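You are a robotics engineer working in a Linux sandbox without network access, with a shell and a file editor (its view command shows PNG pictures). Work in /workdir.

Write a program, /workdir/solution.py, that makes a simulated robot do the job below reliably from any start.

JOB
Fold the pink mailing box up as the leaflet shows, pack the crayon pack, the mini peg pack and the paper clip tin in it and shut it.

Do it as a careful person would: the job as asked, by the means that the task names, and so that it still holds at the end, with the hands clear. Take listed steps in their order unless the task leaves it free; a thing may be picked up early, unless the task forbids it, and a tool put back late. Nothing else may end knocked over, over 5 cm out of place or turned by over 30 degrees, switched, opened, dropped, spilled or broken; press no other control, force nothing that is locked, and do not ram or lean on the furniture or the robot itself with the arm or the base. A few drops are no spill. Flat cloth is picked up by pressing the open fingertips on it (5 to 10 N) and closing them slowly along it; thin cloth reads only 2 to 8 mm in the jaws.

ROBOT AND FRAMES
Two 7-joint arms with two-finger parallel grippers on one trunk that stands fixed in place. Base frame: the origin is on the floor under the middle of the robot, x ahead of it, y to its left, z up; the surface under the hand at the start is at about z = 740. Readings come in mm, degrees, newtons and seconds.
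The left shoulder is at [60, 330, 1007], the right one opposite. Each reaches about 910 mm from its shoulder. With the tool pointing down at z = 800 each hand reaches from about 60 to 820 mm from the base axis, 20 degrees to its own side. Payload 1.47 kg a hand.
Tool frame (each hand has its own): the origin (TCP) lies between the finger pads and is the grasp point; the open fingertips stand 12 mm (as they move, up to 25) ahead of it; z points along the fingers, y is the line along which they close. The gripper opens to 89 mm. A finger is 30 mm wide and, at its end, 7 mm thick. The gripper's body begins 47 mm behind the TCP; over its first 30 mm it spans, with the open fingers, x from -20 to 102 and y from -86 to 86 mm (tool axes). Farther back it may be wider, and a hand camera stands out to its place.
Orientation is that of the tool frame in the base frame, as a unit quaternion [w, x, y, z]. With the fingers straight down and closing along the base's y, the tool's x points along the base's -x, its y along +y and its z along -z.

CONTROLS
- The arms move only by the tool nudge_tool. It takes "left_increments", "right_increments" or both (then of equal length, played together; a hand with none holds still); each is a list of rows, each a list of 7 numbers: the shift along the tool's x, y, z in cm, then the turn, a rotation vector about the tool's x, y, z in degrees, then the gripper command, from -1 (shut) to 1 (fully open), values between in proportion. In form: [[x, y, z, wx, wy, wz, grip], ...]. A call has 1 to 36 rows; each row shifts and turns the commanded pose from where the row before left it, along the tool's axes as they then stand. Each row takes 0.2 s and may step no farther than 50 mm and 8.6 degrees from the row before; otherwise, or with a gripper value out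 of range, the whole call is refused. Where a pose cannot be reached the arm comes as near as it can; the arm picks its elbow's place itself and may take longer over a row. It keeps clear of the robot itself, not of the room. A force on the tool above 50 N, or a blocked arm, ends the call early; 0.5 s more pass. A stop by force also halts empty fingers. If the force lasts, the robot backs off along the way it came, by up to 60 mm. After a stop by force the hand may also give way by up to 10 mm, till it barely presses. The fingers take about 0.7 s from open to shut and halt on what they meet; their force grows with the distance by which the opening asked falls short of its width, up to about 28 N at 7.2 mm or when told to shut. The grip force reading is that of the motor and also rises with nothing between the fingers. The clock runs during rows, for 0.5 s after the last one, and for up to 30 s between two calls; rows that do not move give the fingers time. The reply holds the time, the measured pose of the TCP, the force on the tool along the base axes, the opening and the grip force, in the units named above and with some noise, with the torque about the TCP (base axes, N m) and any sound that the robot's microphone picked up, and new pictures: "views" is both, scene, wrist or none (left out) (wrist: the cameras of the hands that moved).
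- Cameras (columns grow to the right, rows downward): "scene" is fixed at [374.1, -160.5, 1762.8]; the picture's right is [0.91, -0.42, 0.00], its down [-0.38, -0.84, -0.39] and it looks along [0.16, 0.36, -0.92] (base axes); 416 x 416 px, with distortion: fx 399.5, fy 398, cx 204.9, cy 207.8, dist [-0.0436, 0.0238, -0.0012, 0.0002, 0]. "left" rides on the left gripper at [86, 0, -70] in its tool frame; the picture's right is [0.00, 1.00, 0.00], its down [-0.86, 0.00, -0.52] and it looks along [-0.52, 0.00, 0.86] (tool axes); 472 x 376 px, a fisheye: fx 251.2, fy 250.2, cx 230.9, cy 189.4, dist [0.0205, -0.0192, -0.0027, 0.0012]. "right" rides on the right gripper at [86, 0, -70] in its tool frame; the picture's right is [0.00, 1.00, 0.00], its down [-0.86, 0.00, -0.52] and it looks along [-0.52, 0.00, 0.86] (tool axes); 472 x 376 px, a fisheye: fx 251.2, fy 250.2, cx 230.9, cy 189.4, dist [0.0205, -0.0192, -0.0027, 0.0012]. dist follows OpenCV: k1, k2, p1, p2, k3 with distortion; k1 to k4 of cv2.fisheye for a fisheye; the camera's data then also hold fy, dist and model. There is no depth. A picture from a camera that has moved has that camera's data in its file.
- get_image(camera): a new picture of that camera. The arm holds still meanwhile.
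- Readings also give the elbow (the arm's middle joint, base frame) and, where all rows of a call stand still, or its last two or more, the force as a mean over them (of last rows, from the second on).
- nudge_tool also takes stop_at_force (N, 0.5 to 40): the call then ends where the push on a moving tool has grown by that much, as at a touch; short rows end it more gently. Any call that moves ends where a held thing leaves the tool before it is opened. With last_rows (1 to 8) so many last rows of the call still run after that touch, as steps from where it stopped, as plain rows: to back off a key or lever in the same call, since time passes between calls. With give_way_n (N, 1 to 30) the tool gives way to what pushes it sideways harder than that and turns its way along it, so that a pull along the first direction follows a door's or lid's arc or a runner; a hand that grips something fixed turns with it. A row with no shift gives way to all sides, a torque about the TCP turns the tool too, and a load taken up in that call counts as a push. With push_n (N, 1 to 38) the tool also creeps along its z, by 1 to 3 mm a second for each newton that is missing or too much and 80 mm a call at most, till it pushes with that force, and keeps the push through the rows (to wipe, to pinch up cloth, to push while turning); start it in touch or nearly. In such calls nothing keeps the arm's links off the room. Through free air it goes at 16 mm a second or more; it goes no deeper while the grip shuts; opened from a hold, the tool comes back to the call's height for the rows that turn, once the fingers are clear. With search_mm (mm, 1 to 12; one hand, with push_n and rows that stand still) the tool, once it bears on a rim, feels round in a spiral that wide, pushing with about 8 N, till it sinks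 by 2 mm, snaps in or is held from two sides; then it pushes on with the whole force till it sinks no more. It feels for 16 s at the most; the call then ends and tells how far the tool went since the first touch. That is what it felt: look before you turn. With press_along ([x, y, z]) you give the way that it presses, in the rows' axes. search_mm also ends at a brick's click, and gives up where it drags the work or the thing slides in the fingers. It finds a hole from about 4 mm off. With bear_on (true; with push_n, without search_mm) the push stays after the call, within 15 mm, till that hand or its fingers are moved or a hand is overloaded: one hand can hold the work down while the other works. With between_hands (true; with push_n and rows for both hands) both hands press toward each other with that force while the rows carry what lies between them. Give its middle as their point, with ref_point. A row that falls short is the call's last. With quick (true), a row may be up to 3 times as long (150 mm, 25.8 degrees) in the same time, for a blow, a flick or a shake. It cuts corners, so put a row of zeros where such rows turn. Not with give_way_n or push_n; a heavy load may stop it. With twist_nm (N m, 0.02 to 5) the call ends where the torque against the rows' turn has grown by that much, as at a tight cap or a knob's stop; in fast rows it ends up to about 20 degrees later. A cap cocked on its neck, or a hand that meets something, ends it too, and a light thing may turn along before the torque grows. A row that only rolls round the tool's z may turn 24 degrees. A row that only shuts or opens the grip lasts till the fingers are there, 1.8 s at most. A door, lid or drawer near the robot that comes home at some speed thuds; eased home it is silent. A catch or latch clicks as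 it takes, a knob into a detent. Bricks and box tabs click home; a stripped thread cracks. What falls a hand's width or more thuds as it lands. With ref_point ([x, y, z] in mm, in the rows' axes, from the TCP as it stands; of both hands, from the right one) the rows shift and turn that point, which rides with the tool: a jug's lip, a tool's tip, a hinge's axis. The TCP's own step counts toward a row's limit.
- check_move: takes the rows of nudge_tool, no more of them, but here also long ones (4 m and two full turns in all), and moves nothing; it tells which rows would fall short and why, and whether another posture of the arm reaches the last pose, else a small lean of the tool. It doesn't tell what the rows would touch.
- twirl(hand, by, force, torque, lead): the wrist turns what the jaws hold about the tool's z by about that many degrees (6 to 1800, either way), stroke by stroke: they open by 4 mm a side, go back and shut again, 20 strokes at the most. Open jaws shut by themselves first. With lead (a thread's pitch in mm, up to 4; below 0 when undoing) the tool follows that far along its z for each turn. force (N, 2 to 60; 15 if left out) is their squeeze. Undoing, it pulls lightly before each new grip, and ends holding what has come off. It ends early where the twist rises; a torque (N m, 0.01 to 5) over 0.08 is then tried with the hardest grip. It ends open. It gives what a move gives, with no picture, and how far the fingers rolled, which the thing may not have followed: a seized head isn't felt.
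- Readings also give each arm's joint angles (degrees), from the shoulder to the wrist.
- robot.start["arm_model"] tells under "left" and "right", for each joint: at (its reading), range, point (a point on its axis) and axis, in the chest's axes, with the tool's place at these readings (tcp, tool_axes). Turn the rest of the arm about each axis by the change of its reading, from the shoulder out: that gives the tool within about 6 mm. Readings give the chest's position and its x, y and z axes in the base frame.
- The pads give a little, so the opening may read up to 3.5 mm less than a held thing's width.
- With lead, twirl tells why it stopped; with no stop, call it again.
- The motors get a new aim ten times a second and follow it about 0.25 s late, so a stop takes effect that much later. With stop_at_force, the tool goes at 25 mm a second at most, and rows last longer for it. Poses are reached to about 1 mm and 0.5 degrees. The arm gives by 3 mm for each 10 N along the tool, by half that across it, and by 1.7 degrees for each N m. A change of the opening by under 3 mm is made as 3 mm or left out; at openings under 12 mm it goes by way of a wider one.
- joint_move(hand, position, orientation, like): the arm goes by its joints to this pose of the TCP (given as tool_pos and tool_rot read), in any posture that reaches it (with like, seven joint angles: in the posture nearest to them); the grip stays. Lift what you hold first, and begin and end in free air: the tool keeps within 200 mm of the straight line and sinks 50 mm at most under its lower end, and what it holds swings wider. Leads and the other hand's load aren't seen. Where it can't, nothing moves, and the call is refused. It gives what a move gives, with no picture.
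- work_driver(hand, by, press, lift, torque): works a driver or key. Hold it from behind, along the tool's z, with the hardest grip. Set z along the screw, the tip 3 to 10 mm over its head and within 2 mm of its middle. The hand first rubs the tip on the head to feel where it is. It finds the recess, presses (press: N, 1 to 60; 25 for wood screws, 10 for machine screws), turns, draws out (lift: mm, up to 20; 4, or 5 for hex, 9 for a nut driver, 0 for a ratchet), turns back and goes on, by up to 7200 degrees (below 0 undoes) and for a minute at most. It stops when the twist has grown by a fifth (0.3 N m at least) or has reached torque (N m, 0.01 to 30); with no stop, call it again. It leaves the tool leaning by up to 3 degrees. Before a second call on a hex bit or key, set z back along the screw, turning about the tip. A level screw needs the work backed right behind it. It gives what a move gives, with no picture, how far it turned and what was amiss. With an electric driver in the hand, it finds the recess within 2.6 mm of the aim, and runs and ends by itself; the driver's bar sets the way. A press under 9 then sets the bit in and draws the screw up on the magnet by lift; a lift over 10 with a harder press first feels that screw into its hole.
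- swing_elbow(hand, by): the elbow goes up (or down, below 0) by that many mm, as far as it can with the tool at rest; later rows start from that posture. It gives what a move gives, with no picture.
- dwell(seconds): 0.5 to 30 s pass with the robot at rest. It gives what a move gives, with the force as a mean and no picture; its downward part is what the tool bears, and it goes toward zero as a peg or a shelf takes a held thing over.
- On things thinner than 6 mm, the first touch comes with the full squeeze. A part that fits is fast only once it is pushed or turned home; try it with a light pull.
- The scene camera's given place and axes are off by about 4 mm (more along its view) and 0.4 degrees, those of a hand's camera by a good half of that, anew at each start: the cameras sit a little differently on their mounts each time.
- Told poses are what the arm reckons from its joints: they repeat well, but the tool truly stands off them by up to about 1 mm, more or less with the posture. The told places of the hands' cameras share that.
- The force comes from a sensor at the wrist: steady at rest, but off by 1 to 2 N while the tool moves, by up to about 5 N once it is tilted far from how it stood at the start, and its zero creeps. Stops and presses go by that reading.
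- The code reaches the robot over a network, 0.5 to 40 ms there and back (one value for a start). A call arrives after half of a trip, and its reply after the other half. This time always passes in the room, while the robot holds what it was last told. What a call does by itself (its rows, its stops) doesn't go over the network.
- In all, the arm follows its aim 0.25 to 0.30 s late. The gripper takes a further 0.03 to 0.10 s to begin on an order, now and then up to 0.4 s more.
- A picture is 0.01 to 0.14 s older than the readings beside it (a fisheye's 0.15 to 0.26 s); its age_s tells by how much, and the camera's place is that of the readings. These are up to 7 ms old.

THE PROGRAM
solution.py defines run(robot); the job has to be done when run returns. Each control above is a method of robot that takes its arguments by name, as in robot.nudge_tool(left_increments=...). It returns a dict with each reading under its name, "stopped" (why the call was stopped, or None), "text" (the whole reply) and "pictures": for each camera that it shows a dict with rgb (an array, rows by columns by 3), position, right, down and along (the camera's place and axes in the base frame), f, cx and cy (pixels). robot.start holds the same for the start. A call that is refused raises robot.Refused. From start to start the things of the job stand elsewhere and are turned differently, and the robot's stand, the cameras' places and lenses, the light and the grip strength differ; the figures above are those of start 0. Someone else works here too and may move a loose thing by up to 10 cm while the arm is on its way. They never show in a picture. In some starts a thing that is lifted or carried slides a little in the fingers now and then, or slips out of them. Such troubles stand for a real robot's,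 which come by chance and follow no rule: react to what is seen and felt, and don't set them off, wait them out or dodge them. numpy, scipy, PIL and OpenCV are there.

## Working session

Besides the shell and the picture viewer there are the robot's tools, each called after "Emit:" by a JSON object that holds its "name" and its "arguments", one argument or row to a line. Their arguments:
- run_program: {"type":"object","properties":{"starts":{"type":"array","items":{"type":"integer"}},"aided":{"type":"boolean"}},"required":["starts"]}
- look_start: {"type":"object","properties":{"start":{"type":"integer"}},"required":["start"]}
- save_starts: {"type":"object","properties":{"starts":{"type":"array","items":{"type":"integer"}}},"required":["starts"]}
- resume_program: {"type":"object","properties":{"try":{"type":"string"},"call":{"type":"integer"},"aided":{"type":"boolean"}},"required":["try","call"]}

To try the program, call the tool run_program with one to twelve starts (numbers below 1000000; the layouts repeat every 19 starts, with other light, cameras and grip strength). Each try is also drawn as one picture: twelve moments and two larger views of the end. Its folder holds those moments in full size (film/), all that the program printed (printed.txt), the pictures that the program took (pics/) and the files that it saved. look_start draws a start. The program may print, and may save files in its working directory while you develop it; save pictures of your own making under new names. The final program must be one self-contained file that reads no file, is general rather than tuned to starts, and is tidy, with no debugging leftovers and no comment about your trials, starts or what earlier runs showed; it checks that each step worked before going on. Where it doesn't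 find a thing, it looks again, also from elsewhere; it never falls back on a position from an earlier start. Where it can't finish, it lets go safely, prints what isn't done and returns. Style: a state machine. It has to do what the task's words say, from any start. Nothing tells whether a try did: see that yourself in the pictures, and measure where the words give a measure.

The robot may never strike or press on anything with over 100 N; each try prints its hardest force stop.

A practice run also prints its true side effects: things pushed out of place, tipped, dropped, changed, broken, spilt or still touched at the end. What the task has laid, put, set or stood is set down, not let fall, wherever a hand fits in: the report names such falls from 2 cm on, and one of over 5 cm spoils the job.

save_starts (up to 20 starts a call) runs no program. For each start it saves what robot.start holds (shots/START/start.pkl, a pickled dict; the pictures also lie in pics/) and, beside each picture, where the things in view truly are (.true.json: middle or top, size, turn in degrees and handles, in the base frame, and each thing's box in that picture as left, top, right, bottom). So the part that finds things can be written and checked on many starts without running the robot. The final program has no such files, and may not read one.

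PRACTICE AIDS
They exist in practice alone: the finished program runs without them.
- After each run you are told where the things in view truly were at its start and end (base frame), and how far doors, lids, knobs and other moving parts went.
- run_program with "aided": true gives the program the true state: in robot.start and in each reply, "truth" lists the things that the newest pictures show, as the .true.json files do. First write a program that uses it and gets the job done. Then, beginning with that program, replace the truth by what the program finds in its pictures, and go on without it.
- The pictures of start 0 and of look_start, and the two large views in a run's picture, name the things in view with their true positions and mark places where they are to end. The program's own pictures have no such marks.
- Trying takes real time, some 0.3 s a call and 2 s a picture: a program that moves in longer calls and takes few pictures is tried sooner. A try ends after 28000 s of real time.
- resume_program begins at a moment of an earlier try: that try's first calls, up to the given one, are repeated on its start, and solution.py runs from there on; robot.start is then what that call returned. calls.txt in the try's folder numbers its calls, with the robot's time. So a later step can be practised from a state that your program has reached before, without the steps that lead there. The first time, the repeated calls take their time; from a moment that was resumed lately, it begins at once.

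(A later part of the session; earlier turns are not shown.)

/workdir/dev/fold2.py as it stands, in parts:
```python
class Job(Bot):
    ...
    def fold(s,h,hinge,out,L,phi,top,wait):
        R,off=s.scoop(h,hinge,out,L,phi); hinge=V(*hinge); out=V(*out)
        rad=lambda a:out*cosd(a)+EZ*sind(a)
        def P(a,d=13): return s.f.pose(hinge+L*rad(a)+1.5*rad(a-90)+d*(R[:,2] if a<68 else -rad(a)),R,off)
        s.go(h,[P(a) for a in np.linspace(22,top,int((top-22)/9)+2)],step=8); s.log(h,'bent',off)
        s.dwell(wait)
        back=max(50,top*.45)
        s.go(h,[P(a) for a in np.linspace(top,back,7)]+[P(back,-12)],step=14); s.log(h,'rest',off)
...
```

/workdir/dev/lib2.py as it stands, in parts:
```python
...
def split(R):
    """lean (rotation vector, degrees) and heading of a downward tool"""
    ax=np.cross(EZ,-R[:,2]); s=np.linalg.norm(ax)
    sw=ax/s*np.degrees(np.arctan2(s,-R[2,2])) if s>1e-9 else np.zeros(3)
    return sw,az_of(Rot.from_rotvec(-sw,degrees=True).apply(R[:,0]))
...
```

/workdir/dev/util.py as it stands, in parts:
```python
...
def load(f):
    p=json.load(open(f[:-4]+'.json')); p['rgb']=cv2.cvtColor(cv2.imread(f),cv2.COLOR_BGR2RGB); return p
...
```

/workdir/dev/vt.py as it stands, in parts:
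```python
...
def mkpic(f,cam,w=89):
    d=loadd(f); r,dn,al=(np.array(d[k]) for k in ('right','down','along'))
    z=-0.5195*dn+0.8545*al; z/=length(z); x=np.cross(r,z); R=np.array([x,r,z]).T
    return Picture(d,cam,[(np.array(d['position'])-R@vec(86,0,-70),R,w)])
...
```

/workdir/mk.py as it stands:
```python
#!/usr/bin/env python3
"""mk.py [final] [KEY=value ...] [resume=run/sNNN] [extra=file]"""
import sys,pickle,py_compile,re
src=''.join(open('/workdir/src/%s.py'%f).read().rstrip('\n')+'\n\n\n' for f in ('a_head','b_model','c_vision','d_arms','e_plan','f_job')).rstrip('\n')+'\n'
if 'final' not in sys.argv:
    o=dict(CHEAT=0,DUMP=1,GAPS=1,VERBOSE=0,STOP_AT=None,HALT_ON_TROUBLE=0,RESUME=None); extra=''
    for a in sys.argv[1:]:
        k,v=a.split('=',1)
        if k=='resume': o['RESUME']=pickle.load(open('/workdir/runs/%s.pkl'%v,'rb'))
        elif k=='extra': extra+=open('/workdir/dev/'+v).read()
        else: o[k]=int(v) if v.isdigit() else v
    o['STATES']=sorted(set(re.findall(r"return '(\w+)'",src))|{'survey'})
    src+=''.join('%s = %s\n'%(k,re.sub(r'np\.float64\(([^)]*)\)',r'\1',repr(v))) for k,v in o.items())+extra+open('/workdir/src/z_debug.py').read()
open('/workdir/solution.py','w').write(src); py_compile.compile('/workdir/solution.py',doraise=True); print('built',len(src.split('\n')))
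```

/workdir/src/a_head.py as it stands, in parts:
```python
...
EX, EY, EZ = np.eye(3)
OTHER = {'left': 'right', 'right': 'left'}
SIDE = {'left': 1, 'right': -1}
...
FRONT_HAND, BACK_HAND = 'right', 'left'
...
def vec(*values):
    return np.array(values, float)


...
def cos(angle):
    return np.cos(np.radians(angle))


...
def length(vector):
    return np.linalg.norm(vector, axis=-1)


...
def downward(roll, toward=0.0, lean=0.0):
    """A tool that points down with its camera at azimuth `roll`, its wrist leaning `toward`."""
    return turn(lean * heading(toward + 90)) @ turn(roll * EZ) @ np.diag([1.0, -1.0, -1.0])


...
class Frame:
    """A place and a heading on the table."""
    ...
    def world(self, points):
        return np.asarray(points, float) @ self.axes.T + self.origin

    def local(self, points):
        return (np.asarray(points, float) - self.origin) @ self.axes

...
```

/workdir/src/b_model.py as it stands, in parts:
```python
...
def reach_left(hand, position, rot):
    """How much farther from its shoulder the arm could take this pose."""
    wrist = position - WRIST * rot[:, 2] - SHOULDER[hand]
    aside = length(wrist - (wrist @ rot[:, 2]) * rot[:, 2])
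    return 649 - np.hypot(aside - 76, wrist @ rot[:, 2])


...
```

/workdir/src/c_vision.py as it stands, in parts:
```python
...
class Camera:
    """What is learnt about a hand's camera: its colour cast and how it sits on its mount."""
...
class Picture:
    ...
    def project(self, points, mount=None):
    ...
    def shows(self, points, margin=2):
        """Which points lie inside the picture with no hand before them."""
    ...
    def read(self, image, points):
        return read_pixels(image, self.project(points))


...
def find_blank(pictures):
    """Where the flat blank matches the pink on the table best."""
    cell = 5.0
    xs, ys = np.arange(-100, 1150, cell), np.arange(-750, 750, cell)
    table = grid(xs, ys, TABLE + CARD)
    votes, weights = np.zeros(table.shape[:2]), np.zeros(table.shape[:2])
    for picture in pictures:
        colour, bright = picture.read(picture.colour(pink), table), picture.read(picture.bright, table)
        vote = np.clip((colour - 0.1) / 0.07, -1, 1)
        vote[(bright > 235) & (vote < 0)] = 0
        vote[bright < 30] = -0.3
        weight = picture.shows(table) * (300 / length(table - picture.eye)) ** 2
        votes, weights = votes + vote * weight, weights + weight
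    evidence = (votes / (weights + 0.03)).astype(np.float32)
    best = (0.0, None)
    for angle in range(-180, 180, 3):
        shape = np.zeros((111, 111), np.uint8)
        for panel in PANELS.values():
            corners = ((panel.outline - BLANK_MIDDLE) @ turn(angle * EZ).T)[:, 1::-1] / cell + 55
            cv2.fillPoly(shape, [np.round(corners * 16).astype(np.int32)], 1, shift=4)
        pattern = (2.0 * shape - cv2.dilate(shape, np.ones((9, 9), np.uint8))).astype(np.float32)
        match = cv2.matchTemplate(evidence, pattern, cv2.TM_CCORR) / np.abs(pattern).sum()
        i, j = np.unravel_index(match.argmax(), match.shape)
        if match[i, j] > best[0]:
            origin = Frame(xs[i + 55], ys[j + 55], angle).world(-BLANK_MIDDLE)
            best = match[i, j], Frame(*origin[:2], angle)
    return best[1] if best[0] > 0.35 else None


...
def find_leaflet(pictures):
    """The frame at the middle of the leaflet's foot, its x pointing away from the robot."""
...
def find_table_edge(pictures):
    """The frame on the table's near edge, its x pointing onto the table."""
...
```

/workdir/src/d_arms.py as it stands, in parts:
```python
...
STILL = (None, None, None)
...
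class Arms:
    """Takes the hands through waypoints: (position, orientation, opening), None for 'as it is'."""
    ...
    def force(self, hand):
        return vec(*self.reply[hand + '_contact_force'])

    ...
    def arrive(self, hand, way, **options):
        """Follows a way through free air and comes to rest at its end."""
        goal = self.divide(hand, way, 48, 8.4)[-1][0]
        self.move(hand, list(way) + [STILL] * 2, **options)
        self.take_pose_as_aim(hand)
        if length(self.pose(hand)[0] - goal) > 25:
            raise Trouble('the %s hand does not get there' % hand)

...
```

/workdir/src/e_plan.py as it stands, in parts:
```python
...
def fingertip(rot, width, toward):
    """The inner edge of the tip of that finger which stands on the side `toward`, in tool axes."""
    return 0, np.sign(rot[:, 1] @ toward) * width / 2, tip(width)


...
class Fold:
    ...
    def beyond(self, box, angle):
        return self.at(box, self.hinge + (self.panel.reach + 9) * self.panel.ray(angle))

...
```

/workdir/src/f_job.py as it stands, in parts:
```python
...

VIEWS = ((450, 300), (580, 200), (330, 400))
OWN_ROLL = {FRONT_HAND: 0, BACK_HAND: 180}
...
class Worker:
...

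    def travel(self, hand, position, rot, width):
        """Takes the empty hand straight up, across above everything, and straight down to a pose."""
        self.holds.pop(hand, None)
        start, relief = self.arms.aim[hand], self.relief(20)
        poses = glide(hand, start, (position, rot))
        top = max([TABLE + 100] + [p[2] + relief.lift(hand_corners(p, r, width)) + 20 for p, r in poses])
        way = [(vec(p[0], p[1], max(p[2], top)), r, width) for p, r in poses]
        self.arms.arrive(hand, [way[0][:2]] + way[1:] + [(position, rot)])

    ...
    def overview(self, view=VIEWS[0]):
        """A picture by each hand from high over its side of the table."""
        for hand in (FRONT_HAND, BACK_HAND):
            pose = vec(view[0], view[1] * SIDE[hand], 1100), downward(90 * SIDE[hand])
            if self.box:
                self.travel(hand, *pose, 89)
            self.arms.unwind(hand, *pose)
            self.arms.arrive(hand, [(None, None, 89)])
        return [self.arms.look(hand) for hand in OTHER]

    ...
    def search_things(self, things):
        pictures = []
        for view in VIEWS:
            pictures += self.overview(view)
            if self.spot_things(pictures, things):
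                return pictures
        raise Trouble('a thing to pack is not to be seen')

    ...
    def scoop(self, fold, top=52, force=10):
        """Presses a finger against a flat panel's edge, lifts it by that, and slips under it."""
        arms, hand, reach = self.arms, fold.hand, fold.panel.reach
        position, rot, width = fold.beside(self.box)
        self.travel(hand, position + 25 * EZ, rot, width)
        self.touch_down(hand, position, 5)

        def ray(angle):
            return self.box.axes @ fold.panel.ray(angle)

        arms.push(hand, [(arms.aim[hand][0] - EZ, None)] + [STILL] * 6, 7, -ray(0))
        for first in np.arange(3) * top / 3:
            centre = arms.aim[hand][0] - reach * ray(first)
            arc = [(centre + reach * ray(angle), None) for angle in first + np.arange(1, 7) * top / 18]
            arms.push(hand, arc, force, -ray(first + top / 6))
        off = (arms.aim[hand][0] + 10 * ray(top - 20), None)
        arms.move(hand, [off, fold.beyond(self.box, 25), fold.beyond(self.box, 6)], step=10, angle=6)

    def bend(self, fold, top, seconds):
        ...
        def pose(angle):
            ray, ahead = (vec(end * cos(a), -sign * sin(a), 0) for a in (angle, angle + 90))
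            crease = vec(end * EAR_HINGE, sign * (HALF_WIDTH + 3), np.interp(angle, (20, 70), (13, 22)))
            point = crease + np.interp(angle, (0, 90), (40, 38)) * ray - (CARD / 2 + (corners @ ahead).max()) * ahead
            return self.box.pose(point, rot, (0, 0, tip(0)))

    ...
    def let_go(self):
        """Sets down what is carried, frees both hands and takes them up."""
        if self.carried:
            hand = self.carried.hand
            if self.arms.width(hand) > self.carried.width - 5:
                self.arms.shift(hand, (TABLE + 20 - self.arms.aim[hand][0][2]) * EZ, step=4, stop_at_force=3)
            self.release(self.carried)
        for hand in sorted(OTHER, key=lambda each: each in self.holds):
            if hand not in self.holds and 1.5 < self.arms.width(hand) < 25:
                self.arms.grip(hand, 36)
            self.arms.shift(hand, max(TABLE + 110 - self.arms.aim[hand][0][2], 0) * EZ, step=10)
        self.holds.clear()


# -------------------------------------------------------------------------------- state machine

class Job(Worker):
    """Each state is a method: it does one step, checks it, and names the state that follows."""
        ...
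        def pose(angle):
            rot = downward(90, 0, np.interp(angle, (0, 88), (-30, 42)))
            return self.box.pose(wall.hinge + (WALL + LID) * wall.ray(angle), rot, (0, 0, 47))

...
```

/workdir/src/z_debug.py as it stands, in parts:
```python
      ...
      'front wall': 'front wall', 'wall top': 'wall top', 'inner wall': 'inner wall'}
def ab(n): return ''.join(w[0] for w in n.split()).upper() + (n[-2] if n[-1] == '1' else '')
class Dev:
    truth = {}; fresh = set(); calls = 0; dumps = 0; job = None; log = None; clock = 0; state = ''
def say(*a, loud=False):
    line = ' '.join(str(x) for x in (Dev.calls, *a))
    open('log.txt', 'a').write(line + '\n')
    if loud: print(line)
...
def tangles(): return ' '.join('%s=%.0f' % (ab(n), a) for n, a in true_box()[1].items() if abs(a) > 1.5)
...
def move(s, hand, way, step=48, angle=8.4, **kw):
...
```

View /workdir/v/a.png

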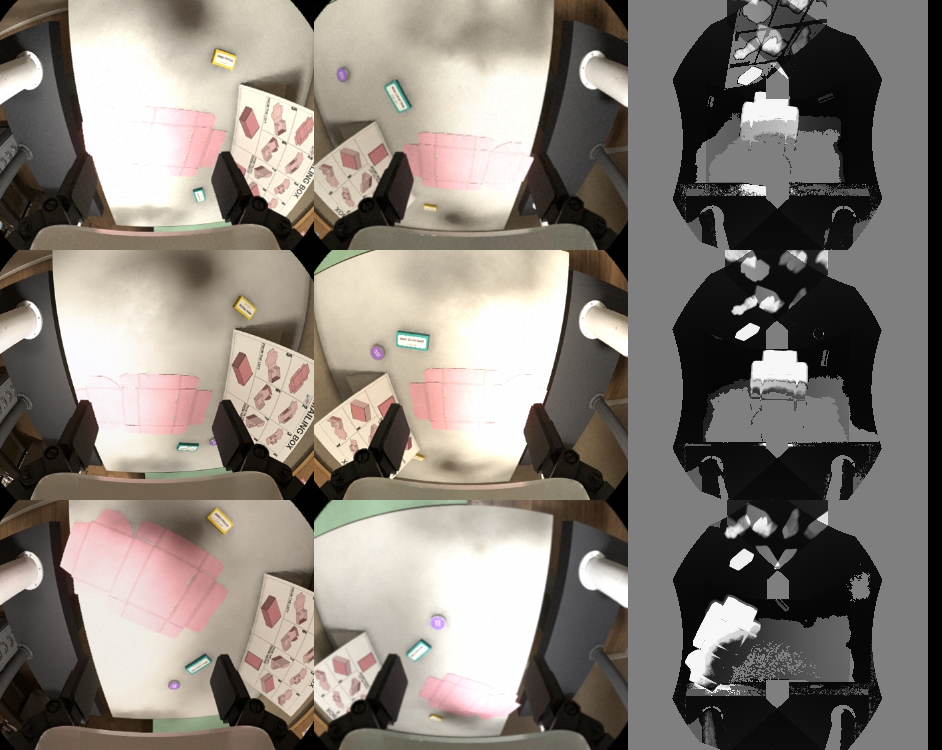

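```bash
cd /workdir/dev; cat > t.py <<'E'
exec(open('vt.py').read())
for d,f in (('037_start1',Frame(503,45,-6)),('037_start11',Frame(465,-10,-2))):
    fs=sorted(glob.glob(f'/workdir/runs/{d}/pics/*.png'))[3:]; cams={h:Camera() for h in OTHER}
    for p in [mkpic(x,cams[x.split('_')[-1][:-4]]) for x in fs[:2]]:
        print(d,p.camera.white*100)
        for b in (20,170):
            px=p.project(f.world([(a,b,3) for a in (90,30,-30,-90,-150,-210,-265)])).astype(int)
            print('  ',b,*[p.rgb[y-1:y+2,x-1:x+2].mean((0,1)).astype(int) for x,y in px])
E
python3 t.py
```

```text
037_start1 [105.9 101.4  92.6]
   20 [253 192 194] [254 232 234] [254 254 254] [254 254 254] [254 254 254] [254 253 253] [254 254 253]
   170 [241 232 214] [253 245 227] [253 253 253] [254 254 254] [254 254 254] [254 254 254] [254 254 254]
037_start1 [106.8 101.5  91.6]
   20 [226 164 162] [251 196 194] [252 224 223] [254 238 238] [254 246 245] [254 252 251] [253 253 251]
   170 [206 197 177] [215 205 186] [233 224 205] [246 238 220] [254 252 238] [253 254 243] [254 254 249]
037_start11 [108.  101.1  90.9]
   20 [221 158 156] [249 197 196] [251 227 229] [250 235 238] [250 241 245] [250 244 247] [61 38 33]
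   170 [202 190 171] [228 216 197] [248 239 226] [251 249 244] [251 250 253] [252 250 254] [251 249 252]
037_start11 [108.7 101.6  89.6]
   20 [253 180 175] [253 223 217] [254 254 253] [253 253 253] [254 254 254] [254 253 254] [64 38 32]
   170 [226 210 183] [253 236 209] [254 254 244] [253 253 253] [254 254 254] [254 254 254] [92 78 66]
```

```bash
cd /workdir/dev; cat > t.py <<'E'
exec(open('vt.py').read())
for d in ('036_start19','036_start29','036_start50','037_start1','037_start11'):
    fs=sorted(glob.glob(f'/workdir/runs/{d}/pics/*.png'))[3:]; cams={h:Camera() for h in OTHER}; print(d)
    for x in fs[:7]:
        if 'scene' in x: continue
        p=mkpic(x,cams[x.split('_')[-1][:-4]]); pts=vec([330,0,740],[330,-150,740],[600,-250,740]); 
        print('  ',p.eye.astype(int),'mean %.0f sat %.2f'%(p.bright.mean(),(p.rgb[...,1]>248).mean()),(p.read(p.rgb[...,1].copy(),pts)*p.shows(pts)).astype(int))
E
python3 t.py
```

```text
036_start19
   [ 449  385 1170] mean 133 sat 0.00 [236 235 182]
   [ 450 -385 1169] mean 157 sat 0.19 [254 254 221]
   [ 430  119 1073] mean 117 sat 0.00 [0 0 0]
   [ 433  120 1073] mean 134 sat 0.05 [0 0 0]
   [689 -71 919] mean 149 sat 0.09 [  0   0 178]
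   [ 609 -184  920] mean 148 sat 0.00 [  0   0 158]
036_start29
   [ 449  385 1170] mean 118 sat 0.00 [192 226 114]
   [ 449 -385 1169] mean 142 sat 0.10 [250 254 137]
   [ 479 -154 1061] mean 148 sat 0.11 [249 253   0]
   [ 520    7 1060] mean 160 sat 0.18 [247 254 136]
   [ 576 -410  919] mean 154 sat 0.08 [  0   0 134]
   [ 714 -379  919] mean 145 sat 0.01 [  0   0 134]
036_start50
   [ 450  385 1170] mean 167 sat 0.20 [254 254 229]
   [ 451 -384 1169] mean 149 sat 0.01 [242 248 187]
   [ 469   38 1059] mean 146 sat 0.04 [206   0   0]
   [ 512  198 1059] mean 146 sat 0.04 [197 169   0]
   [ 647 -483  918] mean 182 sat 0.01 [  0   0 177]
   [ 814 -378  920] mean 153 sat 0.00 [  0   0 176]
037_start1
   [ 449  385 1170] mean 158 sat 0.21 [254 254 217]
   [ 450 -384 1169] mean 140 sat 0.08 [247 252 178]
   [ 580  285 1170] mean 152 sat 0.11 [253   0 139]
   [ 580 -285 1169] mean 141 sat 0.08 [252 254 130]
   [ 329  485 1171] mean 151 sat 0.18 [254 253 205]
   [ 330 -484 1170] mean 130 sat 0.03 [228 241 153]
037_start11
   [ 450  385 1170] mean 143 sat 0.05 [239 247 221]
   [ 449 -385 1169] mean 162 sat 0.19 [254 254 227]
   [ 580  285 1170] mean 146 sat 0.08 [248   0 221]
   [ 579 -285 1169] mean 144 sat 0.07 [247 253 222]
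   [ 329  485 1170] mean 140 sat 0.03 [233 244 209]
   [ 330 -484 1169] mean 139 sat 0.05 [232 244 141]
```

```bash
cd /workdir; python3 - <<'E'
s=open('src/c_vision.py').read()
s=s.replace("""        vote[(bright > 235) & (vote < 0)] = 0
        vote[bright < 30] = -0.3
        weight = picture.shows(table) * (300 / length(table - picture.eye)) ** 2
""","""        vote[bright < 30] = -0.3
        washed_out = (bright > 228) & (vote < 0)
        weight = (picture.shows(table) & ~washed_out) * (300 / length(table - picture.eye)) ** 2
""").replace("best[0] > 0.35 else None","best[0] > 0.25 else None")
open('src/c_vision.py','w').write(s)
s=open('src/f_job.py').read()
s=s.replace("VIEWS = ((450, 300), (580, 200), (330, 400))","VIEWS = ((450, 300, 1100), (400, 140, 940), (580, 200, 1100), (330, 400, 1050))")
s=s.replace("vec(view[0], view[1] * SIDE[hand], 1100)","vec(*view) * (1, SIDE[hand], 1)")
s=s.replace("""        pictures = []
        for view in VIEWS:
            pictures += self.overview(view)
            (leaflet, seen), (edge, sharp), box = find_leaflet(pictures), find_table_edge(pictures), find_blank(pictures)
""","""        pictures = self.overview(VIEWS[0])
        for view in VIEWS[1:]:
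            pictures += self.overview(view)
            high = [picture for picture in pictures if picture.eye[2] > 1100]
            (leaflet, seen), (edge, sharp), box = find_leaflet(high), find_table_edge(high), find_blank(pictures)
""")
open('src/f_job.py','w').write(s)
E
./mk.py CHEAT=1 HALT_ON_TROUBLE=1
```

```text
built 1554
```

Emit:
{"name": "run_program", "arguments": {
  "starts": [1],
  "aided": true
}}

```text
start 1: the program ran to its end; ended at 191 s after 97 calls; force stops 0; side effects: parcel is still touched; picture: runs/038_start1/film.png
truly, at the start (base frame, mm): pink mailing box middle [503.0, 45.0, 741.0], turned 84.0 degrees; crayon pack middle [651.0, -227.0, 748.0], turned 111.0 degrees; pink mailing box inside top [501.0, 45.0, 743.0], turned 84.0 degrees; mini peg pack middle [633.0, 335.0, 748.0], turned -12.0 degrees; paper clip tin middle [834.0, -315.0, 748.0], turned -79.0 degrees; pink mailing box right front ear middle [607.0, 147.0, 741.0], turned to -0.0 degrees (shut 90.0, open 0.0); pink mailing box right side middle [515.0, 157.0, 741.0], turned to -0.0 degrees (shut 90.0, open 0.0); box leaflet middle [817.0, 74.0, 873.0], turned -82.0 degrees; pink mailing box front wall middle [596.0, 35.0, 741.0], turned to -0.0 degrees (shut 90.0, open 0.0); pink mailing box wall top middle [625.0, 32.0, 741.0], turned to -0.0 degrees (shut 90.0, open 0.0); pink mailing box right back ear middle [423.0, 167.0, 741.0], turned to 0.0 degrees (shut 90.0, open 0.0); pink mailing box inner wall middle [655.0, 28.0, 741.0], turned to -0.0 degrees (shut 90.0, open 0.0); pink mailing box back wall middle [410.0, 55.0, 741.0], turned to -0.0 degrees (shut 90.0, open 0.0); pink mailing box right lid wing middle [331.0, 166.0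, 741.0], turned to 0.0 degrees (shut 90.0, open 0.0); pink mailing box left front ear middle [583.0, -77.0, 741.0], turned to -0.0 degrees (shut 90.0, open 0.0); pink mailing box left back ear middle [399.0, -58.0, 741.0], turned to 0.0 degrees (shut 90.0, open 0.0)
truly, at the end (base frame, mm): pink mailing box middle [462.0, -44.0, 741.0], turned -1.0 degrees; crayon pack middle [651.0, -227.0, 748.0], turned 111.0 degrees; pink mailing box inside top [462.0, -42.0, 743.0], turned -1.0 degrees; paper clip tin middle [834.0, -315.0, 748.0], turned -79.0 degrees; pink mailing box back wall middle [463.0, 50.0, 741.0], turned to 0.2 degrees (shut 90.0, open 0.0); pink mailing box left side middle [371.0, -43.0, 768.0], turned to 79.3 degrees (shut 90.0, open 0.0); pink mailing box left back ear middle [371.0, 50.0, 767.0], turned to -1.0 degrees (shut 90.0, open 0.0); pink mailing box front wall middle [461.0, -137.0, 742.0], turned to 0.1 degrees (shut 90.0, open 0.0); pink mailing box lid middle [464.0, 138.0, 742.0], turned to -0.1 degrees (shut 90.0, open 0.0); pink mailing box right side middle [575.0, -45.0, 746.0], turned to 10.8 degrees (shut 90.0, open 0.0); pink mailing box right back ear middle [576.0, 48.0, 746.0], turned to 0.2 degrees (shut 90.0, open 0.0); pink mailing box wall top middle [461.0, -167.0, 742.0], turned to -0.0 degrees (shut 90.0, open 0.0); pink mailing box inner wall middle [461.0, -196.0, 742.0], turned to -0.0 degrees (shut 90.0, open 0.0); pink mailing box left front ear middle [369.0, -135.0, 767.0], turned to -1.0 degrees (shut 90.0, open 0.0); pink mailing box left lid wing middle [362.0, 142.0, 742.0], turned to 0.0 degrees (shut 90.0, open 0.0); pink mailing box right front ear middle [574.0, -137.0, 747.0], turned to 0.2 degrees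 (shut 90.0, open 0.0)
truly, parts that move: pink mailing box right front ear turns from 90 (shut) to 0 (open) degrees: -0 at the start, -0 to 0.2 on the way, 0.2 at the end; pink mailing box right side turns from 90 (shut) to 0 (open) degrees: -0 at the start, -0 to 54.9 on the way, 10.8 at the end; pink mailing box front wall turns from 90 (shut) to 0 (open) degrees: -0 at the start, -0 to 0.2 on the way, 0.1 at the end; pink mailing box wall top turns from 90 (shut) to 0 (open) degrees: -0 at the start, -0 to -0 on the way, -0 at the end; pink mailing box right back ear turns from 90 (shut) to 0 (open) degrees: 0 at the start, 0 to 0.2 on the way, 0.2 at the end; pink mailing box inner wall turns from 90 (shut) to 0 (open) degrees: -0 at the start, -0 to -0 on the way, -0 at the end; pink mailing box back wall turns from 90 (shut) to 0 (open) degrees: -0 at the start, -0.3 to 0.2 on the way, 0.2 at the end; pink mailing box right lid wing turns from 90 (shut) to 0 (open) degrees: 0 at the start, 0 to 0.1 on the way, 0.1 at the end
97 TROUBLE fold_sides the side+1 stands at 11 degrees
97 END fold_sides t=191 S+=11 S-=79
```

```bash
cd /workdir; cat runs/038_start1/log.txt
```

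```text
0 == survey t=0 
12  m01 err [-0.8  0.8  0.2] moved [3.2 1.1] -0.1 
12 == fold_first_side t=18 
15  m02 err [-1.3 -0.1  0. ] moved [-0.  -0.1] 0.1 
22  m03 err [ 0.6 -0.1  0.1] moved [ 1.5 -0.8] -0.2 
36  m04 err [ 1.2 -0.2  0.2] moved [1.7 1.3] -1.1 S- 68/79 
37 == drag_blank t=74 S-=79
41      l [-86.8 247.8 342.7] off 17 F [ 0.1 -0.4 -0.1] w 88.8 
45  m05 err [0.4 2.5 0.3] moved [-0.2  0.1] 0.0 S- 71/79 
48  m06 err [ 0.4 -0.6  0. ] moved [0. 0.] 0.0 
54 == drag_blank t=110 S-=79
62  m07 err [-2.2  0.8 -0.1] moved [ 0.4 -0.6] 0.3 
62 == calibrate t=122 S-=79
76  m08 err [-1.1  0.2  0.1] moved [0. 0.] 0.0 
76 == fold_sides t=151 S-=79
83  m09 err [-0.8  0.5  0.1] moved [1.3 2. ] -0.0 
91      r [ 27.6 135.4  30.7] off 9 F [0.2 0.2 2.7] w 30.5 
92      r [27.5 45.7 50.2] off 8 F [ 0.4 -0.3  0.5] w 30.5 
97  m10 err [-0.8 -0.4  0.1] moved [2.  0.7] -0.8 S+ 12/11 
97 TROUBLE fold_sides the side+1 stands at 11 degrees
97 END fold_sides t=191 S+=11 S-=79
```

```bash
cd /workdir; sed -n '88,93p' runs/038_start1/calls.txt | cut -c1-300; python3 -c "
import pickle,numpy as np
d=pickle.load(open('shots/1/start.pkl','rb'))
for h in ('left','right'): print([j['range'] for j in d['arm_model'][h]['joints']] if 'joints' in d['arm_model'][h] else d['arm_model'][h])
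"; sed -n 1,60p dev/kin.py | cut -c1-200
```

```text
88 170.7 s nudge_tool
89 172.4 s nudge_tool
90 174.2 s nudge_tool
91 176.2 s nudge_tool
92 180.2 s nudge_tool
93 186.7 s dwell
{'at': [-26.92, 21.84, 46.6, 94.16, -16.6, 71.13, -156.95], 'range': [[-175.0, 175.0], [-116.0, 118.0], [-175.0, 175.0], [-3.0, 181.0], [-175.0, 175.0], [-95.0, 178.0], [-175.0, 175.0]], 'point': [[60.0, 330.0, 0.0], [60.0, 330.0, 0.0], [157.2, 379.4, 272.0], [204.3, 360.5, 258.5], [533.4, 244.7, 218.4], [533.4, 244.7, 218.4], [603.4, 214.9, 121.5]], 'axis': [[0.0, 0.0, -1.0], [-0.4528, 0.8916, 0.0], [-0.3318, -0.1685, -0.9282], [0.2903, 0.918, -0.2704], [-0.8711, 0.3704, 0.3224], [0.3913, 0.9203, 0.0001], [-0.0011, 0.0004, 1.0]], 'slides': [False, False, False, False, False, False, False], 'tcp': [603.6, 214.8, -28.3], 'tool_axes': [[-1.0, -0.0002, -0.0011], [-0.0002, 1.0, -0.0004], [0.0011, -0.0004, -1.0]]}
{'at': [79.38, -35.44, -44.55, 118.51, -24.01, 88.46, -138.74], 'range': [[-175.0, 175.0], [-116.0, 118.0], [-175.0, 175.0], [-3.0, 181.0], [-175.0, 175.0], [-95.0, 178.0], [-175.0, 175.0]], 'point': [[60.0, -330.0, 0.0], [60.0, -330.0, 0.0], [28.7, -497.0, 238.7], [70.5, -473.8, 260.4], [349.9, -270.3, 322.4], [349.9, -270.3, 322.4], [407.1, -220.1, 225.4]], 'axis': [[0.0, 0.0, 1.0], [-0.9829, 0.1843, 0.0], [-0.1068, -0.5699, 0.8147], [-0.5951, 0.6931, 0.4068], [0.751, 0.6599, -0.0258], [-0.6601, 0.7512, -0.0001], [0.0008, 0.0006, -1.0]], 'slides': [False, False, False, False, False, False, False], 'tcp': [407.2, -220.0, 75.6], 'tool_axes': [[-1.0, -0.0008, -0.0008], [-0.0008, 1.0, 0.0006], [0.0008, 0.0006, -1.0]]}
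class Arm:
    def __init__(s,start,h):
        m=start['arm_model'][h]; C=np.array(start['chest axes'],float).T; o=np.array(start['chest position'],float)
        s.at=np.array(m['at'],float); s.rng=np.array(m['range'],float)
        s.pt=np.array(m['point'],float)@C.T+o; s.ax=np.array([unit(a) for a in m['axis']])@C.T
        s.tcp=C@np.array(m['tcp'],float)+o; s.R0=C@np.array(m['tool_axes'],float).T
    def fk(s,q):
        R=np.eye(3); t=np.zeros(3); pts=[]; axs=[]
        for i in range(7):
            pts.append(R@s.pt[i]+t); axs.append(R@s.ax[i])
            Ri=Rot.from_rotvec(s.ax[i]*np.radians(q[i]-s.at[i])).as_matrix()
            t=R@(s.pt[i]-Ri@s.pt[i])+t; R=R@Ri
        return R@s.tcp+t,R@s.R0,np.array(pts),np.array(axs)
    def ik(s,p,R,q0,qn=None,it=200):
        q=np.array(q0,float); qn=q.copy() if qn is None else np.array(qn,float)
        for k in range(it):
            pp,RR,pts,axs=s.fk(q)
            e=np.r_[(p-pp)/300,Rot.from_matrix(R@RR.T).as_rotvec()]
            J=np.vstack([np.cross(axs,pp-pts).T/300,axs.T])
            Ji=J.T@np.linalg.inv(J@J.T+1e-4*np.eye(6))
            w=np.array([1,0,3,0,.5,0,0])
            dq=Ji@e+0.1*(np.eye(7)-Ji@J)@(w*np.radians(qn-q))
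            dq*=min(1,0.3/(np.abs(dq).max()+1e-9))
            q=np.clip(q+np.degrees(dq),s.rng[:,0]+2,s.rng[:,1]-2)
            if np.abs(dq).max()<1e-4: break
        return q,np.linalg.norm(e)*300
```

```bash
cd /workdir; python3 - <<'E'
s=open('src/z_debug.py').read()
s=s.replace("""else '')
    return r
Arms.move""","""else '')
        if off > 6 and not r and 'push_n' not in kw and length(s.force(hand)) < 8: say('       ', [int(x) for x in s.reply[hand + '_joint angles']], 'reach %.0f' % reach_left(hand, *tr[-1][:2]), s.reply['text'].split('clock')[0][:260].replace('\\n', ' '))
    return r
Arms.move""")
open('src/z_debug.py','w').write(s)
E
./mk.py CHEAT=1 HALT_ON_TROUBLE=1 resume=038_start1/s076
```

```text
built 1555
```

Emit:
{"name": "resume_program", "arguments": {
  "try": "038_start1",
  "call": 76,
  "aided": true
}}

```text
start 1: the program ran to its end; ended at 360 s after 98 calls; force stops 1, the hardest at 50 N; side effects: parcel is still touched; parcel front is still touched; parcel inner is still touched; picture: runs/039_start1/film.png
truly, at the start (base frame, mm): pink mailing box middle [503.0, 45.0, 741.0], turned 84.0 degrees; crayon pack middle [651.0, -227.0, 748.0], turned 111.0 degrees; pink mailing box inside top [501.0, 45.0, 743.0], turned 84.0 degrees; mini peg pack middle [633.0, 335.0, 748.0], turned -12.0 degrees; paper clip tin middle [834.0, -315.0, 748.0], turned -79.0 degrees; pink mailing box right front ear middle [607.0, 147.0, 741.0], turned to -0.0 degrees (shut 90.0, open 0.0); pink mailing box right side middle [515.0, 157.0, 741.0], turned to -0.0 degrees (shut 90.0, open 0.0); box leaflet middle [817.0, 74.0, 873.0], turned -82.0 degrees; pink mailing box front wall middle [596.0, 35.0, 741.0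], turned to -0.0 degrees (shut 90.0, open 0.0); pink mailing box wall top middle [625.0, 32.0, 741.0], turned to -0.0 degrees (shut 90.0, open 0.0); pink mailing box right back ear middle [423.0, 167.0, 741.0], turned to 0.0 degrees (shut 90.0, open 0.0); pink mailing box inner wall middle [655.0, 28.0, 741.0], turned to -0.0 degrees (shut 90.0, open 0.0); pink mailing box back wall middle [410.0, 55.0, 741.0], turned to -0.0 degrees (shut 90.0, open 0.0); pink mailing box right lid wing middle [331.0, 166.0, 741.0], turned to 0.0 degrees (shut 90.0, open 0.0); pink mailing box left front ear middle [583.0, -77.0, 741.0], turned to -0.0 degrees (shut 90.0, open 0.0); pink mailing box left back ear middle [399.0, -58.0, 741.0], turned to 0.0 degrees (shut 90.0, open 0.0)
truly, at the end (base frame, mm): pink mailing box middle [476.0, -47.0, 742.0], turned -1.0 degrees; crayon pack middle [651.0, -227.0, 748.0], turned 111.0 degrees; pink mailing box inside top [476.0, -46.0, 743.0], turned -1.0 degrees; paper clip tin middle [834.0, -315.0, 748.0], turned -79.0 degrees; pink mailing box wall top middle [475.0, -112.0, 798.0], turned to 22.0 degrees (shut 90.0, open 0.0); pink mailing box inner wall middle [475.0, -93.0, 783.0], turned to 112.5 degrees (shut 90.0, open 0.0); pink mailing box right front ear middle [535.0, -111.0, 771.0], turned to 90.3 degrees (shut 90.0, open 0.0); pink mailing box front wall middle [475.0, -114.0, 769.0], turned to 90.0 degrees (shut 90.0, open 0.0); pink mailing box back wall middle [478.0, 46.0, 741.0], turned to 0.2 degrees (shut 90.0, open 0.0); pink mailing box right back ear middle [537.0, 17.0, 771.0], turned to 86.6 degrees (shut 90.0, open 0.0); pink mailing box left back ear middle [417.0, 19.0, 771.0], turned to 87.0 degrees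 (shut 90.0, open 0.0); pink mailing box right side middle [565.0, -49.0, 768.0], turned to 84.0 degrees (shut 90.0, open 0.0); pink mailing box left front ear middle [415.0, -109.0, 771.0], turned to 90.3 degrees (shut 90.0, open 0.0); pink mailing box left side middle [387.0, -46.0, 768.0], turned to 83.9 degrees (shut 90.0, open 0.0); pink mailing box lid middle [479.0, 134.0, 742.0], turned to 0.0 degrees (shut 90.0, open 0.0); pink mailing box right lid wing middle [581.0, 135.0, 742.0], turned to 0.0 degrees (shut 90.0, open 0.0)
truly, parts that move: pink mailing box right front ear turns from 90 (shut) to 0 (open) degrees: -0 at the start, -13.6 to 148.6 on the way, 90.3 at the end; pink mailing box right side turns from 90 (shut) to 0 (open) degrees: -0 at the start, -0 to 141.2 on the way, 84 at the end; pink mailing box front wall turns from 90 (shut) to 0 (open) degrees: -0 at the start, -0.1 to 90.1 on the way, 90 at the end; pink mailing box wall top turns from 90 (shut) to 0 (open) degrees: -0 at the start, -0 to 22 on the way, 22 at the end; pink mailing box right back ear turns from 90 (shut) to 0 (open) degrees: 0 at the start, -13.6 to 148.4 on the way, 86.6 at the end; pink mailing box inner wall turns from 90 (shut) to 0 (open) degrees: -0 at the start, -0 to 112.5 on the way, 112.5 at the end; pink mailing box back wall turns from 90 (shut) to 0 (open) degrees: -0 at the start, -0.3 to 0.3 on the way, 0.2 at the end; pink mailing box right lid wing turns from 90 (shut) to 0 (open) degrees: 0 at the start, 0 to 0.1 on the way, 0 at the end
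174     STOP stopped in row 4 (right hand): the force on the tool passed its limit at 50 N (the readings are from after the
174 TROUBLE roll_front stopped in row 4 (right hand): the force on the tool passed its limit at 50 N (the readings are from after the stop); the commanded pose is now the measured one
174 END roll_front t=359 S+=84 S-=84 FE+=90 FE-=90 BE+=87 BE-=87 FW=90 WT=22 IW=112
```

```bash
cd /workdir; cat runs/039_start1/log.txt
```

```text
76 == fold_sides t=151 S-=79
83  m01 err [-0.6  0.2  0.1] moved [1.3 2. ] -0.0 
91      r [ 28.2 135.7  30.6] off 9 F [ 0.7 -0.9  2.8] w 30.5 
91         [13, 59, 16, 59, -5, 83, 115] reach 33 
94      r [ 27.7 104.4  79.9] off 9 F [ 0.3 -0.3  0.2] w 30.5 
94         [11, 48, 18, 71, -3, 82, 117] reach 58 
97  m02 err [-0.4  0.3  0.1] moved [ 2.2 -0. ] -0.9 S+ 82/82 
97 == fold_front_ears t=189 S+=82 S-=79
99      l [-43.4  -0.5  39.9] off 16 F [-1.  -1.1  0.2] w 0.0 
99         [14, 23, 22, 126, 22, 21, 103] reach 251 
105  m03 err [ 0.3 -0.2  0.2] moved [1.1 2.2] 0.0 
112  m04 err [-2.6 -0.2  0.2] moved [1.5 1.6] -0.3 FE+ 86/87 
119  m05 err [-2.8 -0.3  0.4] moved [0.2 0.6] -0.1 FE- 85/86 
119 == fold_back_ears t=239 S+=74 S-=72 FE+=87 FE-=86
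120      l [-388.6  -43.7  201.8] off 18 F [ 0.2 -0.1  0.1] w 88.8 
120         [-5, -17, 3, 139, 1, 58, 67] reach 293 
127  m06 err [-1.3  0.1  0.2] moved [-1.   1.3] 0.1 
134  m07 err [-1.9 -0.2 -0.1] moved [-0.4  1.4] 0.3 FE+ 80/87 BE+ 90/87 
141  m08 err [-0.4 -0.   0.2] moved [-0.5  1. ] 0.0 BE- 88/87 
141 == raise_front t=289 S+=73 S-=72 FE+=87 FE-=86 BE+=87 BE-=87
142      r [296.9 -37.4 203.4] off 17 F [ 0.3 -0.1  0.2] w 88.8 
142         [5, -17, -6, 139, -2, 58, 70] reach 293 
149  m09 err [ 0.5  0.  -0. ] moved [1.8 2. ] -0.1 
156  m10 err [-2.2  0.1  0.1] moved [1.  1.3] -0.2 
164      r [176.6  -0.   32.2] off 7 F [-0.6 -0.7 -0.8] w 30.0 
164         [0, 13, 7, 138, 42, 31, -29] reach 317 
170  m11 err [1.5 0.4 0.3] moved [-0.2  1.6] -0.2 FE+ 91/87 FE- 91/86 FW 47/46 WT 17/3 IW 27/20 
170 == roll_front t=344 S+=83 S-=80 FE+=87 FE-=86 BE+=87 BE-=87 FW=46 WT=3 IW=20
173      r [57.6 29.  71.2] off 22 F [ -1.4 -13.7  36.1] w 22.4 
174     STOP stopped in row 4 (right hand): the force on the tool passed its limit at 50 N (the readings are from after the
174 TROUBLE roll_front stopped in row 4 (right hand): the force on the tool passed its limit at 50 N (the readings are from after the stop); the commanded pose is now the measured one
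174 END roll_front t=359 S+=84 S-=84 FE+=90 FE-=90 BE+=87 BE-=87 FW=90 WT=22 IW=112
```

```bash
cd /workdir; for r in 027 028 029 030; do echo $r; cat runs/${r}_start11/printed.txt | cut -c1-150 | head -24; done
```

```text
027
tab 59.5 3.6 (90.6 55.7 122.6)
-3 tab 60.3 3.4 (90.5 58.0 121.3) 9.6
-3 18 tab 60.4 3.3 (90.5 58.7 120.7) [ 2.9 -5.8  8.9] 9.6
-3 14 tab 60.4 3.3 (90.5 59.2 120.3) [ 5.7 -9.4 18.8] 9.6
-3 10 tab 60.4 3.2 (90.5 59.7 119.8) [  7.  -10.   24.1] 9.6
-6 tab 60.4 3.4 (90.5 58.4 121.0) 11.6
-6 18 tab 60.3 3.3 (90.5 59.0 120.4) [-2.3 -5.   6. ] 12.0
-6 14 tab 60.3 3.2 (90.5 59.5 119.9) [ 0.2 -8.3 14.8] 12.0
-6 10 tab 60.4 3.2 (90.5 59.9 119.6) [  1.2 -10.4  22.8] 12.7
3 tab 59.6 3.5 (90.5 57.0 121.5) 10.0
3 18 tab 58.9 3.5 (90.5 57.4 120.4) [ 4.  -3.   9.7] 10.4
3 14 tab 59.1 3.4 (90.5 57.9 120.1) [ 8.2 -6.  19.7] 10.4
3 10 tab 59.3 3.4 (90.4 58.6 119.7) [ 9.3 -7.5 24.7] 10.4
028
2 224 close [31.  28.3 56.6] F [ 0.7 -0.   4.2] FW=91 IW=80 LBE=87 LFE=92 LS=81 RBE=87 RFE=92 RS=83 WT=18 @ 471 -41 741 -89 
3 226 roll40 [33.3 28.2 46.7] F [-0.1 -2.6 12.4] IW=100 LFE=91 LS=82 RFE=91 WT=17 @ 471 -41 741 -89 
  w 35 37.6 5.2
4 229 roll90 [51.8 28.5 42.5] F [-4.  -8.  29.7] FW=89 IW=113 LFE=90 LS=84 RFE=90 RS=84 WT=26 @ 471 -41 741 -89 
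  w 13 21.2 21.7
5 231 pinch [59.1 31.5 36.4] F [ 1.8 -2.2 28.8] FW=90 IW=115 LS=86 RS=86 WT=42 @ 471 -41 741 -89 
  w 18.9 16.2 tab 41.0 9.2 (89.6 42.4 115.0)
   J left [36, 19, 12, 127, 3, 12, 135]
7 234 touch [ 60.3 -46.6  58.8] F [-0.3 -0.4  1.7] IW=120 LS=88 RS=88 WT=58 @ 471 -42 742 -89 
[-2.3 -1.9  7.1]
8 [-1.4  2.3  8.8] [-1.9 -2.4  6.8] tab 60.4 3.2 (90.5 60.3 119.2)
14 [-2.6  3.6 14.8] [-1.5 -2.8  6.6] tab 60.3 3.1 (90.4 60.9 118.6)
20 [-3.8  5.1 19.3] [-1.  -3.3  6.3] tab 60.4 3.0 (90.4 61.9 117.7)
26 [-5.6  7.2 26.1] [ 0.  -3.8  4.4] tab 60.4 2.3 (90.0 69.2 110.8)
   SOUND ['heard: click, click'] []
32 [-7.5  9.  31.8] [ 1.5 -3.9  2.2] tab 60.5 1.0 (89.6 81.3 99.1)
15 245 open [63.3 31.  22.4] F [0.1 0.1 0.6] IW=99 LS=89 RS=89 WT=80 @ 471 -42 742 -89 
tab 59.2 1.2 (89.5 79.9 99.2)
17 250 end [277.3 -45.3 136.4] F [0.  0.  0.4] FW=90 IW=99 LFE=90 LS=89 RFE=90 WT=80 @ 471 -42 742 -89 
029
2 220 in [72.  27.5 68.3] F [1.6 0.1 0.3] FW=88 IW=22 LBE=87 LFE=89 LS=81 RBE=87 RFE=89 RS=83 WT=5 @ 471 -41 741 -89 
3 222 stroke [65.8 27.8 66.7] F [ 2.2 -0.5  4.4] FW=90 IW=26 LFE=91 RFE=91 WT=7 @ 471 -41 741 -89 
4 223 stroke [62.2 28.6 64.3] F [ 2.1 -0.9  5.3] FW=91 IW=30 WT=9 @ 471 -41 741 -89 
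5 224 stroke [57.2 28.5 62.9] F [ 1.8 -0.5  6.2] IW=34 RFE=92 WT=11 @ 471 -41 741 -89 
6 225 stroke [52.5 28.6 61.1] F [ 1.3 -0.6  6.4] IW=37 LFE=92 WT=13 @ 471 -41 741 -89 
7 226 stroke [44.2 28.6 58. ] F [1.5 0.4 5. ] IW=38 WT=12 @ 471 -41 741 -89 
8 227 stroke [34.9 28.6 53.6] F [4.2 0.2 1.8] FW=92 IW=36 LFE=103 RFE=107 @ 471 -41 741 -89 
9 229 close [32.5 28.2 53.5] F [4.8 0.1 2.1] LFE=104 RFE=109 @ 471 -41 741 -89 
10 232 roll40 [34.3 28.9 41.3] F [ 3.7 -1.8  9.3] IW=49 LFE=105 RFE=113 WT=16 @ 471 -41 741 -89 
  w 36 40.8 3.6
11 233 roll60 [42.7 29.5 34. ] F [ 5.2 -1.9 12.4] IW=65 LFE=102 RFE=107 WT=15 @ 471 -41 741 -89 
  w 28 33.5 8.1
12 235 roll90 [56.6 29.6 27.8] F [-0.2  0.2  9.3] FW=85 IW=81 LFE=89 RFE=89 WT=14 @ 471 -41 741 -89 
  w 13 33.5 6.9
13 242 pinch [61.2 25.9 23.8] F [ 1.8 -6.1 11.2] FW=90 IW=94 LFE=90 RFE=90 WT=12 @ 472 -41 741 -89 
  w 31.6 5.6 tab 12.6 46.9 (89.5 12.1 93.7)
   GAP left 11 (2, 6)
   J left [36, 19, 12, 127, 3, 12, 135]
15 245 touch [ 59.9 -46.1  61.1] F [-1.1 -0.5  3.1] FW=88 IW=98 LFE=89 RFE=89 WT=9 @ 473 -42 741 -88 
[-4.7 -4.  14. ]
14 [-1.6  3.6 13.1] [-4.2 -4.3 13.4] tab 14.8 42.1 (89.2 9.4 102.0)
20 [-4.   6.1 20.4] [-4.  -6.5 13.3] tab 15.6 39.7 (89.4 9.4 104.5)
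26 [-4.3  6.3 25.7] [-3.1 -7.3 13. ] tab 16.1 38.3 (89.5 9.5 105.9)
32 [-5.3  6.9 31.2] [-1.5 -8.6 12. ] tab 16.7 37.0 (89.5 9.8 107.1)
030
0 250 start [276.8 -45.9 136.3] F [-0.1  0.1  0.4] FW=90 IW=99 LFE=90 LS=89 RFE=90 WT=80 @ 471 -42 742 -89 
   J right [175, -51, -125, 106, -48, 37, 162]
5 260 table [-200.1  132.7    1. ] F [-0.1 -0.2  0.2] LBE=87 RBE=87 RS=89 @ 472 -40 742 -89 
6 262 push [-200.3  125.8    2.1] F [ 0.4  6.5 -0.3] RLW=2 @ 472 -39 742 -89 
9 268 scoop [-202.2  104.6   37.8] F [-2.2  7.5  5.8] RLW=56 @ 473 -38 742 -88 
10 270 rel [-197.8  128.     2. ] F [0.2 0.2 2.4] RLW=19 @ 473 -38 742 -88 
   GAP left 10 (2, 6)
11 274 bent [-200.1   52.4   14. ] F [0.6 2.7 2.1] RLW=159 @ 473 -38 742 -88 
   GAP left 10 (2, 6)
13 284 rest [-199.4   99.4   52.9] F [-0.  -0.1 -0.3] RLW=95 @ 474 -38 742 -88 
   J left [13, 38, 2, 86, 4, 76, 105]
   GAP left 1 (6, 9)
15 288 table [-200.4 -133.8    0.8] F [ 0.2 -0.4  0.5]  @ 474 -38 742 -88 
16 290 push [-200.2 -126.1    0.6] F [ 1.4 -6.3  5.6]  @ 474 -38 742 -88 
   GAP left 10 (2, 6)
19 295 scoop [-203.2 -106.4   33.3] F [ -5.2 -10.8   6.8] LLW=47 @ 475 -37 742 -89 
20 297 rel [-197.  -128.5    6.9] F [ 0.5 -0.3  1. ] LLW=19 @ 475 -37 742 -89 
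   GAP left 1 (4, 6)
21 301 bent [-199.   -54.3   19.5] F [ 0.8 -1.8  4. ] LLW=145 @ 475 -37 742 -89 
   GAP left 1 (4, 6)
23 310 rest [-200.  -104.5   53.2] F [ 0.4 -0.5  0.8] LLW=85 @ 475 -37 742 -89 
   J left [-3, -16, 37, 166, -17, 8, 141]
25 315 table [-293.6   -0.     0.9] F [ 0.1 -0.2  0.2]  @ 475 -37 742 -89 
26 317 push [-289.2    0.6    0.7] F [-7.4 -1.2  3.3]  @ 475 -37 742 -89 
```

```bash
cd /workdir; python3 - <<'E'
s=open('src/f_job.py').read()
s=s.replace("""        self.holds.pop(hand, None)
        start, relief""","""        self.unload(hand)
        start, relief""")
s=s.replace("""    def travel(self, hand,""","""    def unload(self, hand):
        \"\"\"Ends a hold; the arm springs back before the fingers leave the card.\"\"\"
        if self.holds.pop(hand, None):
            self.arms.arrive(hand, [(self.arms.aim[hand][0] + 30 * EZ, None)], step=10)

    def travel(self, hand,""")
s=s.replace("""        off = (arms.aim[hand][0] + 10 * ray(top - 20), None)
        arms.move(hand, [off, fold.beyond(self.box, 25), fold.beyond(self.box, 6)], step=10, angle=6)
""","""        arms.arrive(hand, [(arms.aim[hand][0] + 20 * ray(top - 15), None)], step=10)
        arms.move(hand, [fold.beyond(self.box, 25), fold.beyond(self.box, 6)], step=10, angle=6)
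""")
s=s.replace("""        self.holds.clear()
        start = arms.aim[FRONT_HAND][0]
        arms.arrive(FRONT_HAND, [(start + 6 * EZ, None), STILL, (start + box.axes @ vec(70, 0, 15), None),
""","""        self.holds.clear()
        start = arms.aim[FRONT_HAND][0]
        arms.arrive(FRONT_HAND, [(start + 14 * EZ, None), STILL, (start + box.axes @ vec(70, 0, 25), None),
""")
open('src/f_job.py','w').write(s)
E
cat > dev/x1.py <<'E'
def roll_front(self):
    arms, hand, box = self.arms, FRONT_HAND, self.box
    def L(t, h=hand): say(t, box.local(arms.pose(h)[0]), 'F', arms.force(h) @ box.axes, 'w', arms.width(h), tangles().replace('BE+=87 BE-=87', ''))
    def jaws(x, z, outer, lean):
        width = (outer - x - (55 - z) * np.tan(np.radians(lean))) * cos(lean)
        rot = downward(90, 0, lean)
        return *box.pose((x, 28, z), rot, fingertip(rot, width, -EX)), width
    def wide(x, z):
        rot = downward(90, 0, 15)
        return *box.pose((x, 28, z), rot, fingertip(rot, 66, -EX)), 66
    self.travel(hand, *wide(140, 78))
    arms.move(hand, [wide(x, z) for x, z in ((112, 80), (85, 88), (60, 86), (46, 78))], step=8); L('in')
    for st in PATH:
        arms.move(hand, [jaws(*st)] * 2, step=3); L(str(st))
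    raise Halt
Job.roll_front = roll_front
PATH = [(43, 68, 90, 15), (43, 60, 86, 15), (45, 53, 84, 12), (47, 47, 83, 9), (47, 43, 79, 6), (47, 40, 75, 3), (47, 37, 72, 0), (49, 33, 70, 0), (52, 29, 69, 0), (55, 25, 68.5, 0)]
E
./mk.py CHEAT=1 HALT_ON_TROUBLE=1 resume=039_start1/s170 extra=x1.py; tail -3 runs/039_start1/calls.txt
```

```text
built 1577
172 354.5 s nudge_tool
173 358.7 s nudge_tool
174 359.9 s nudge_tool
```

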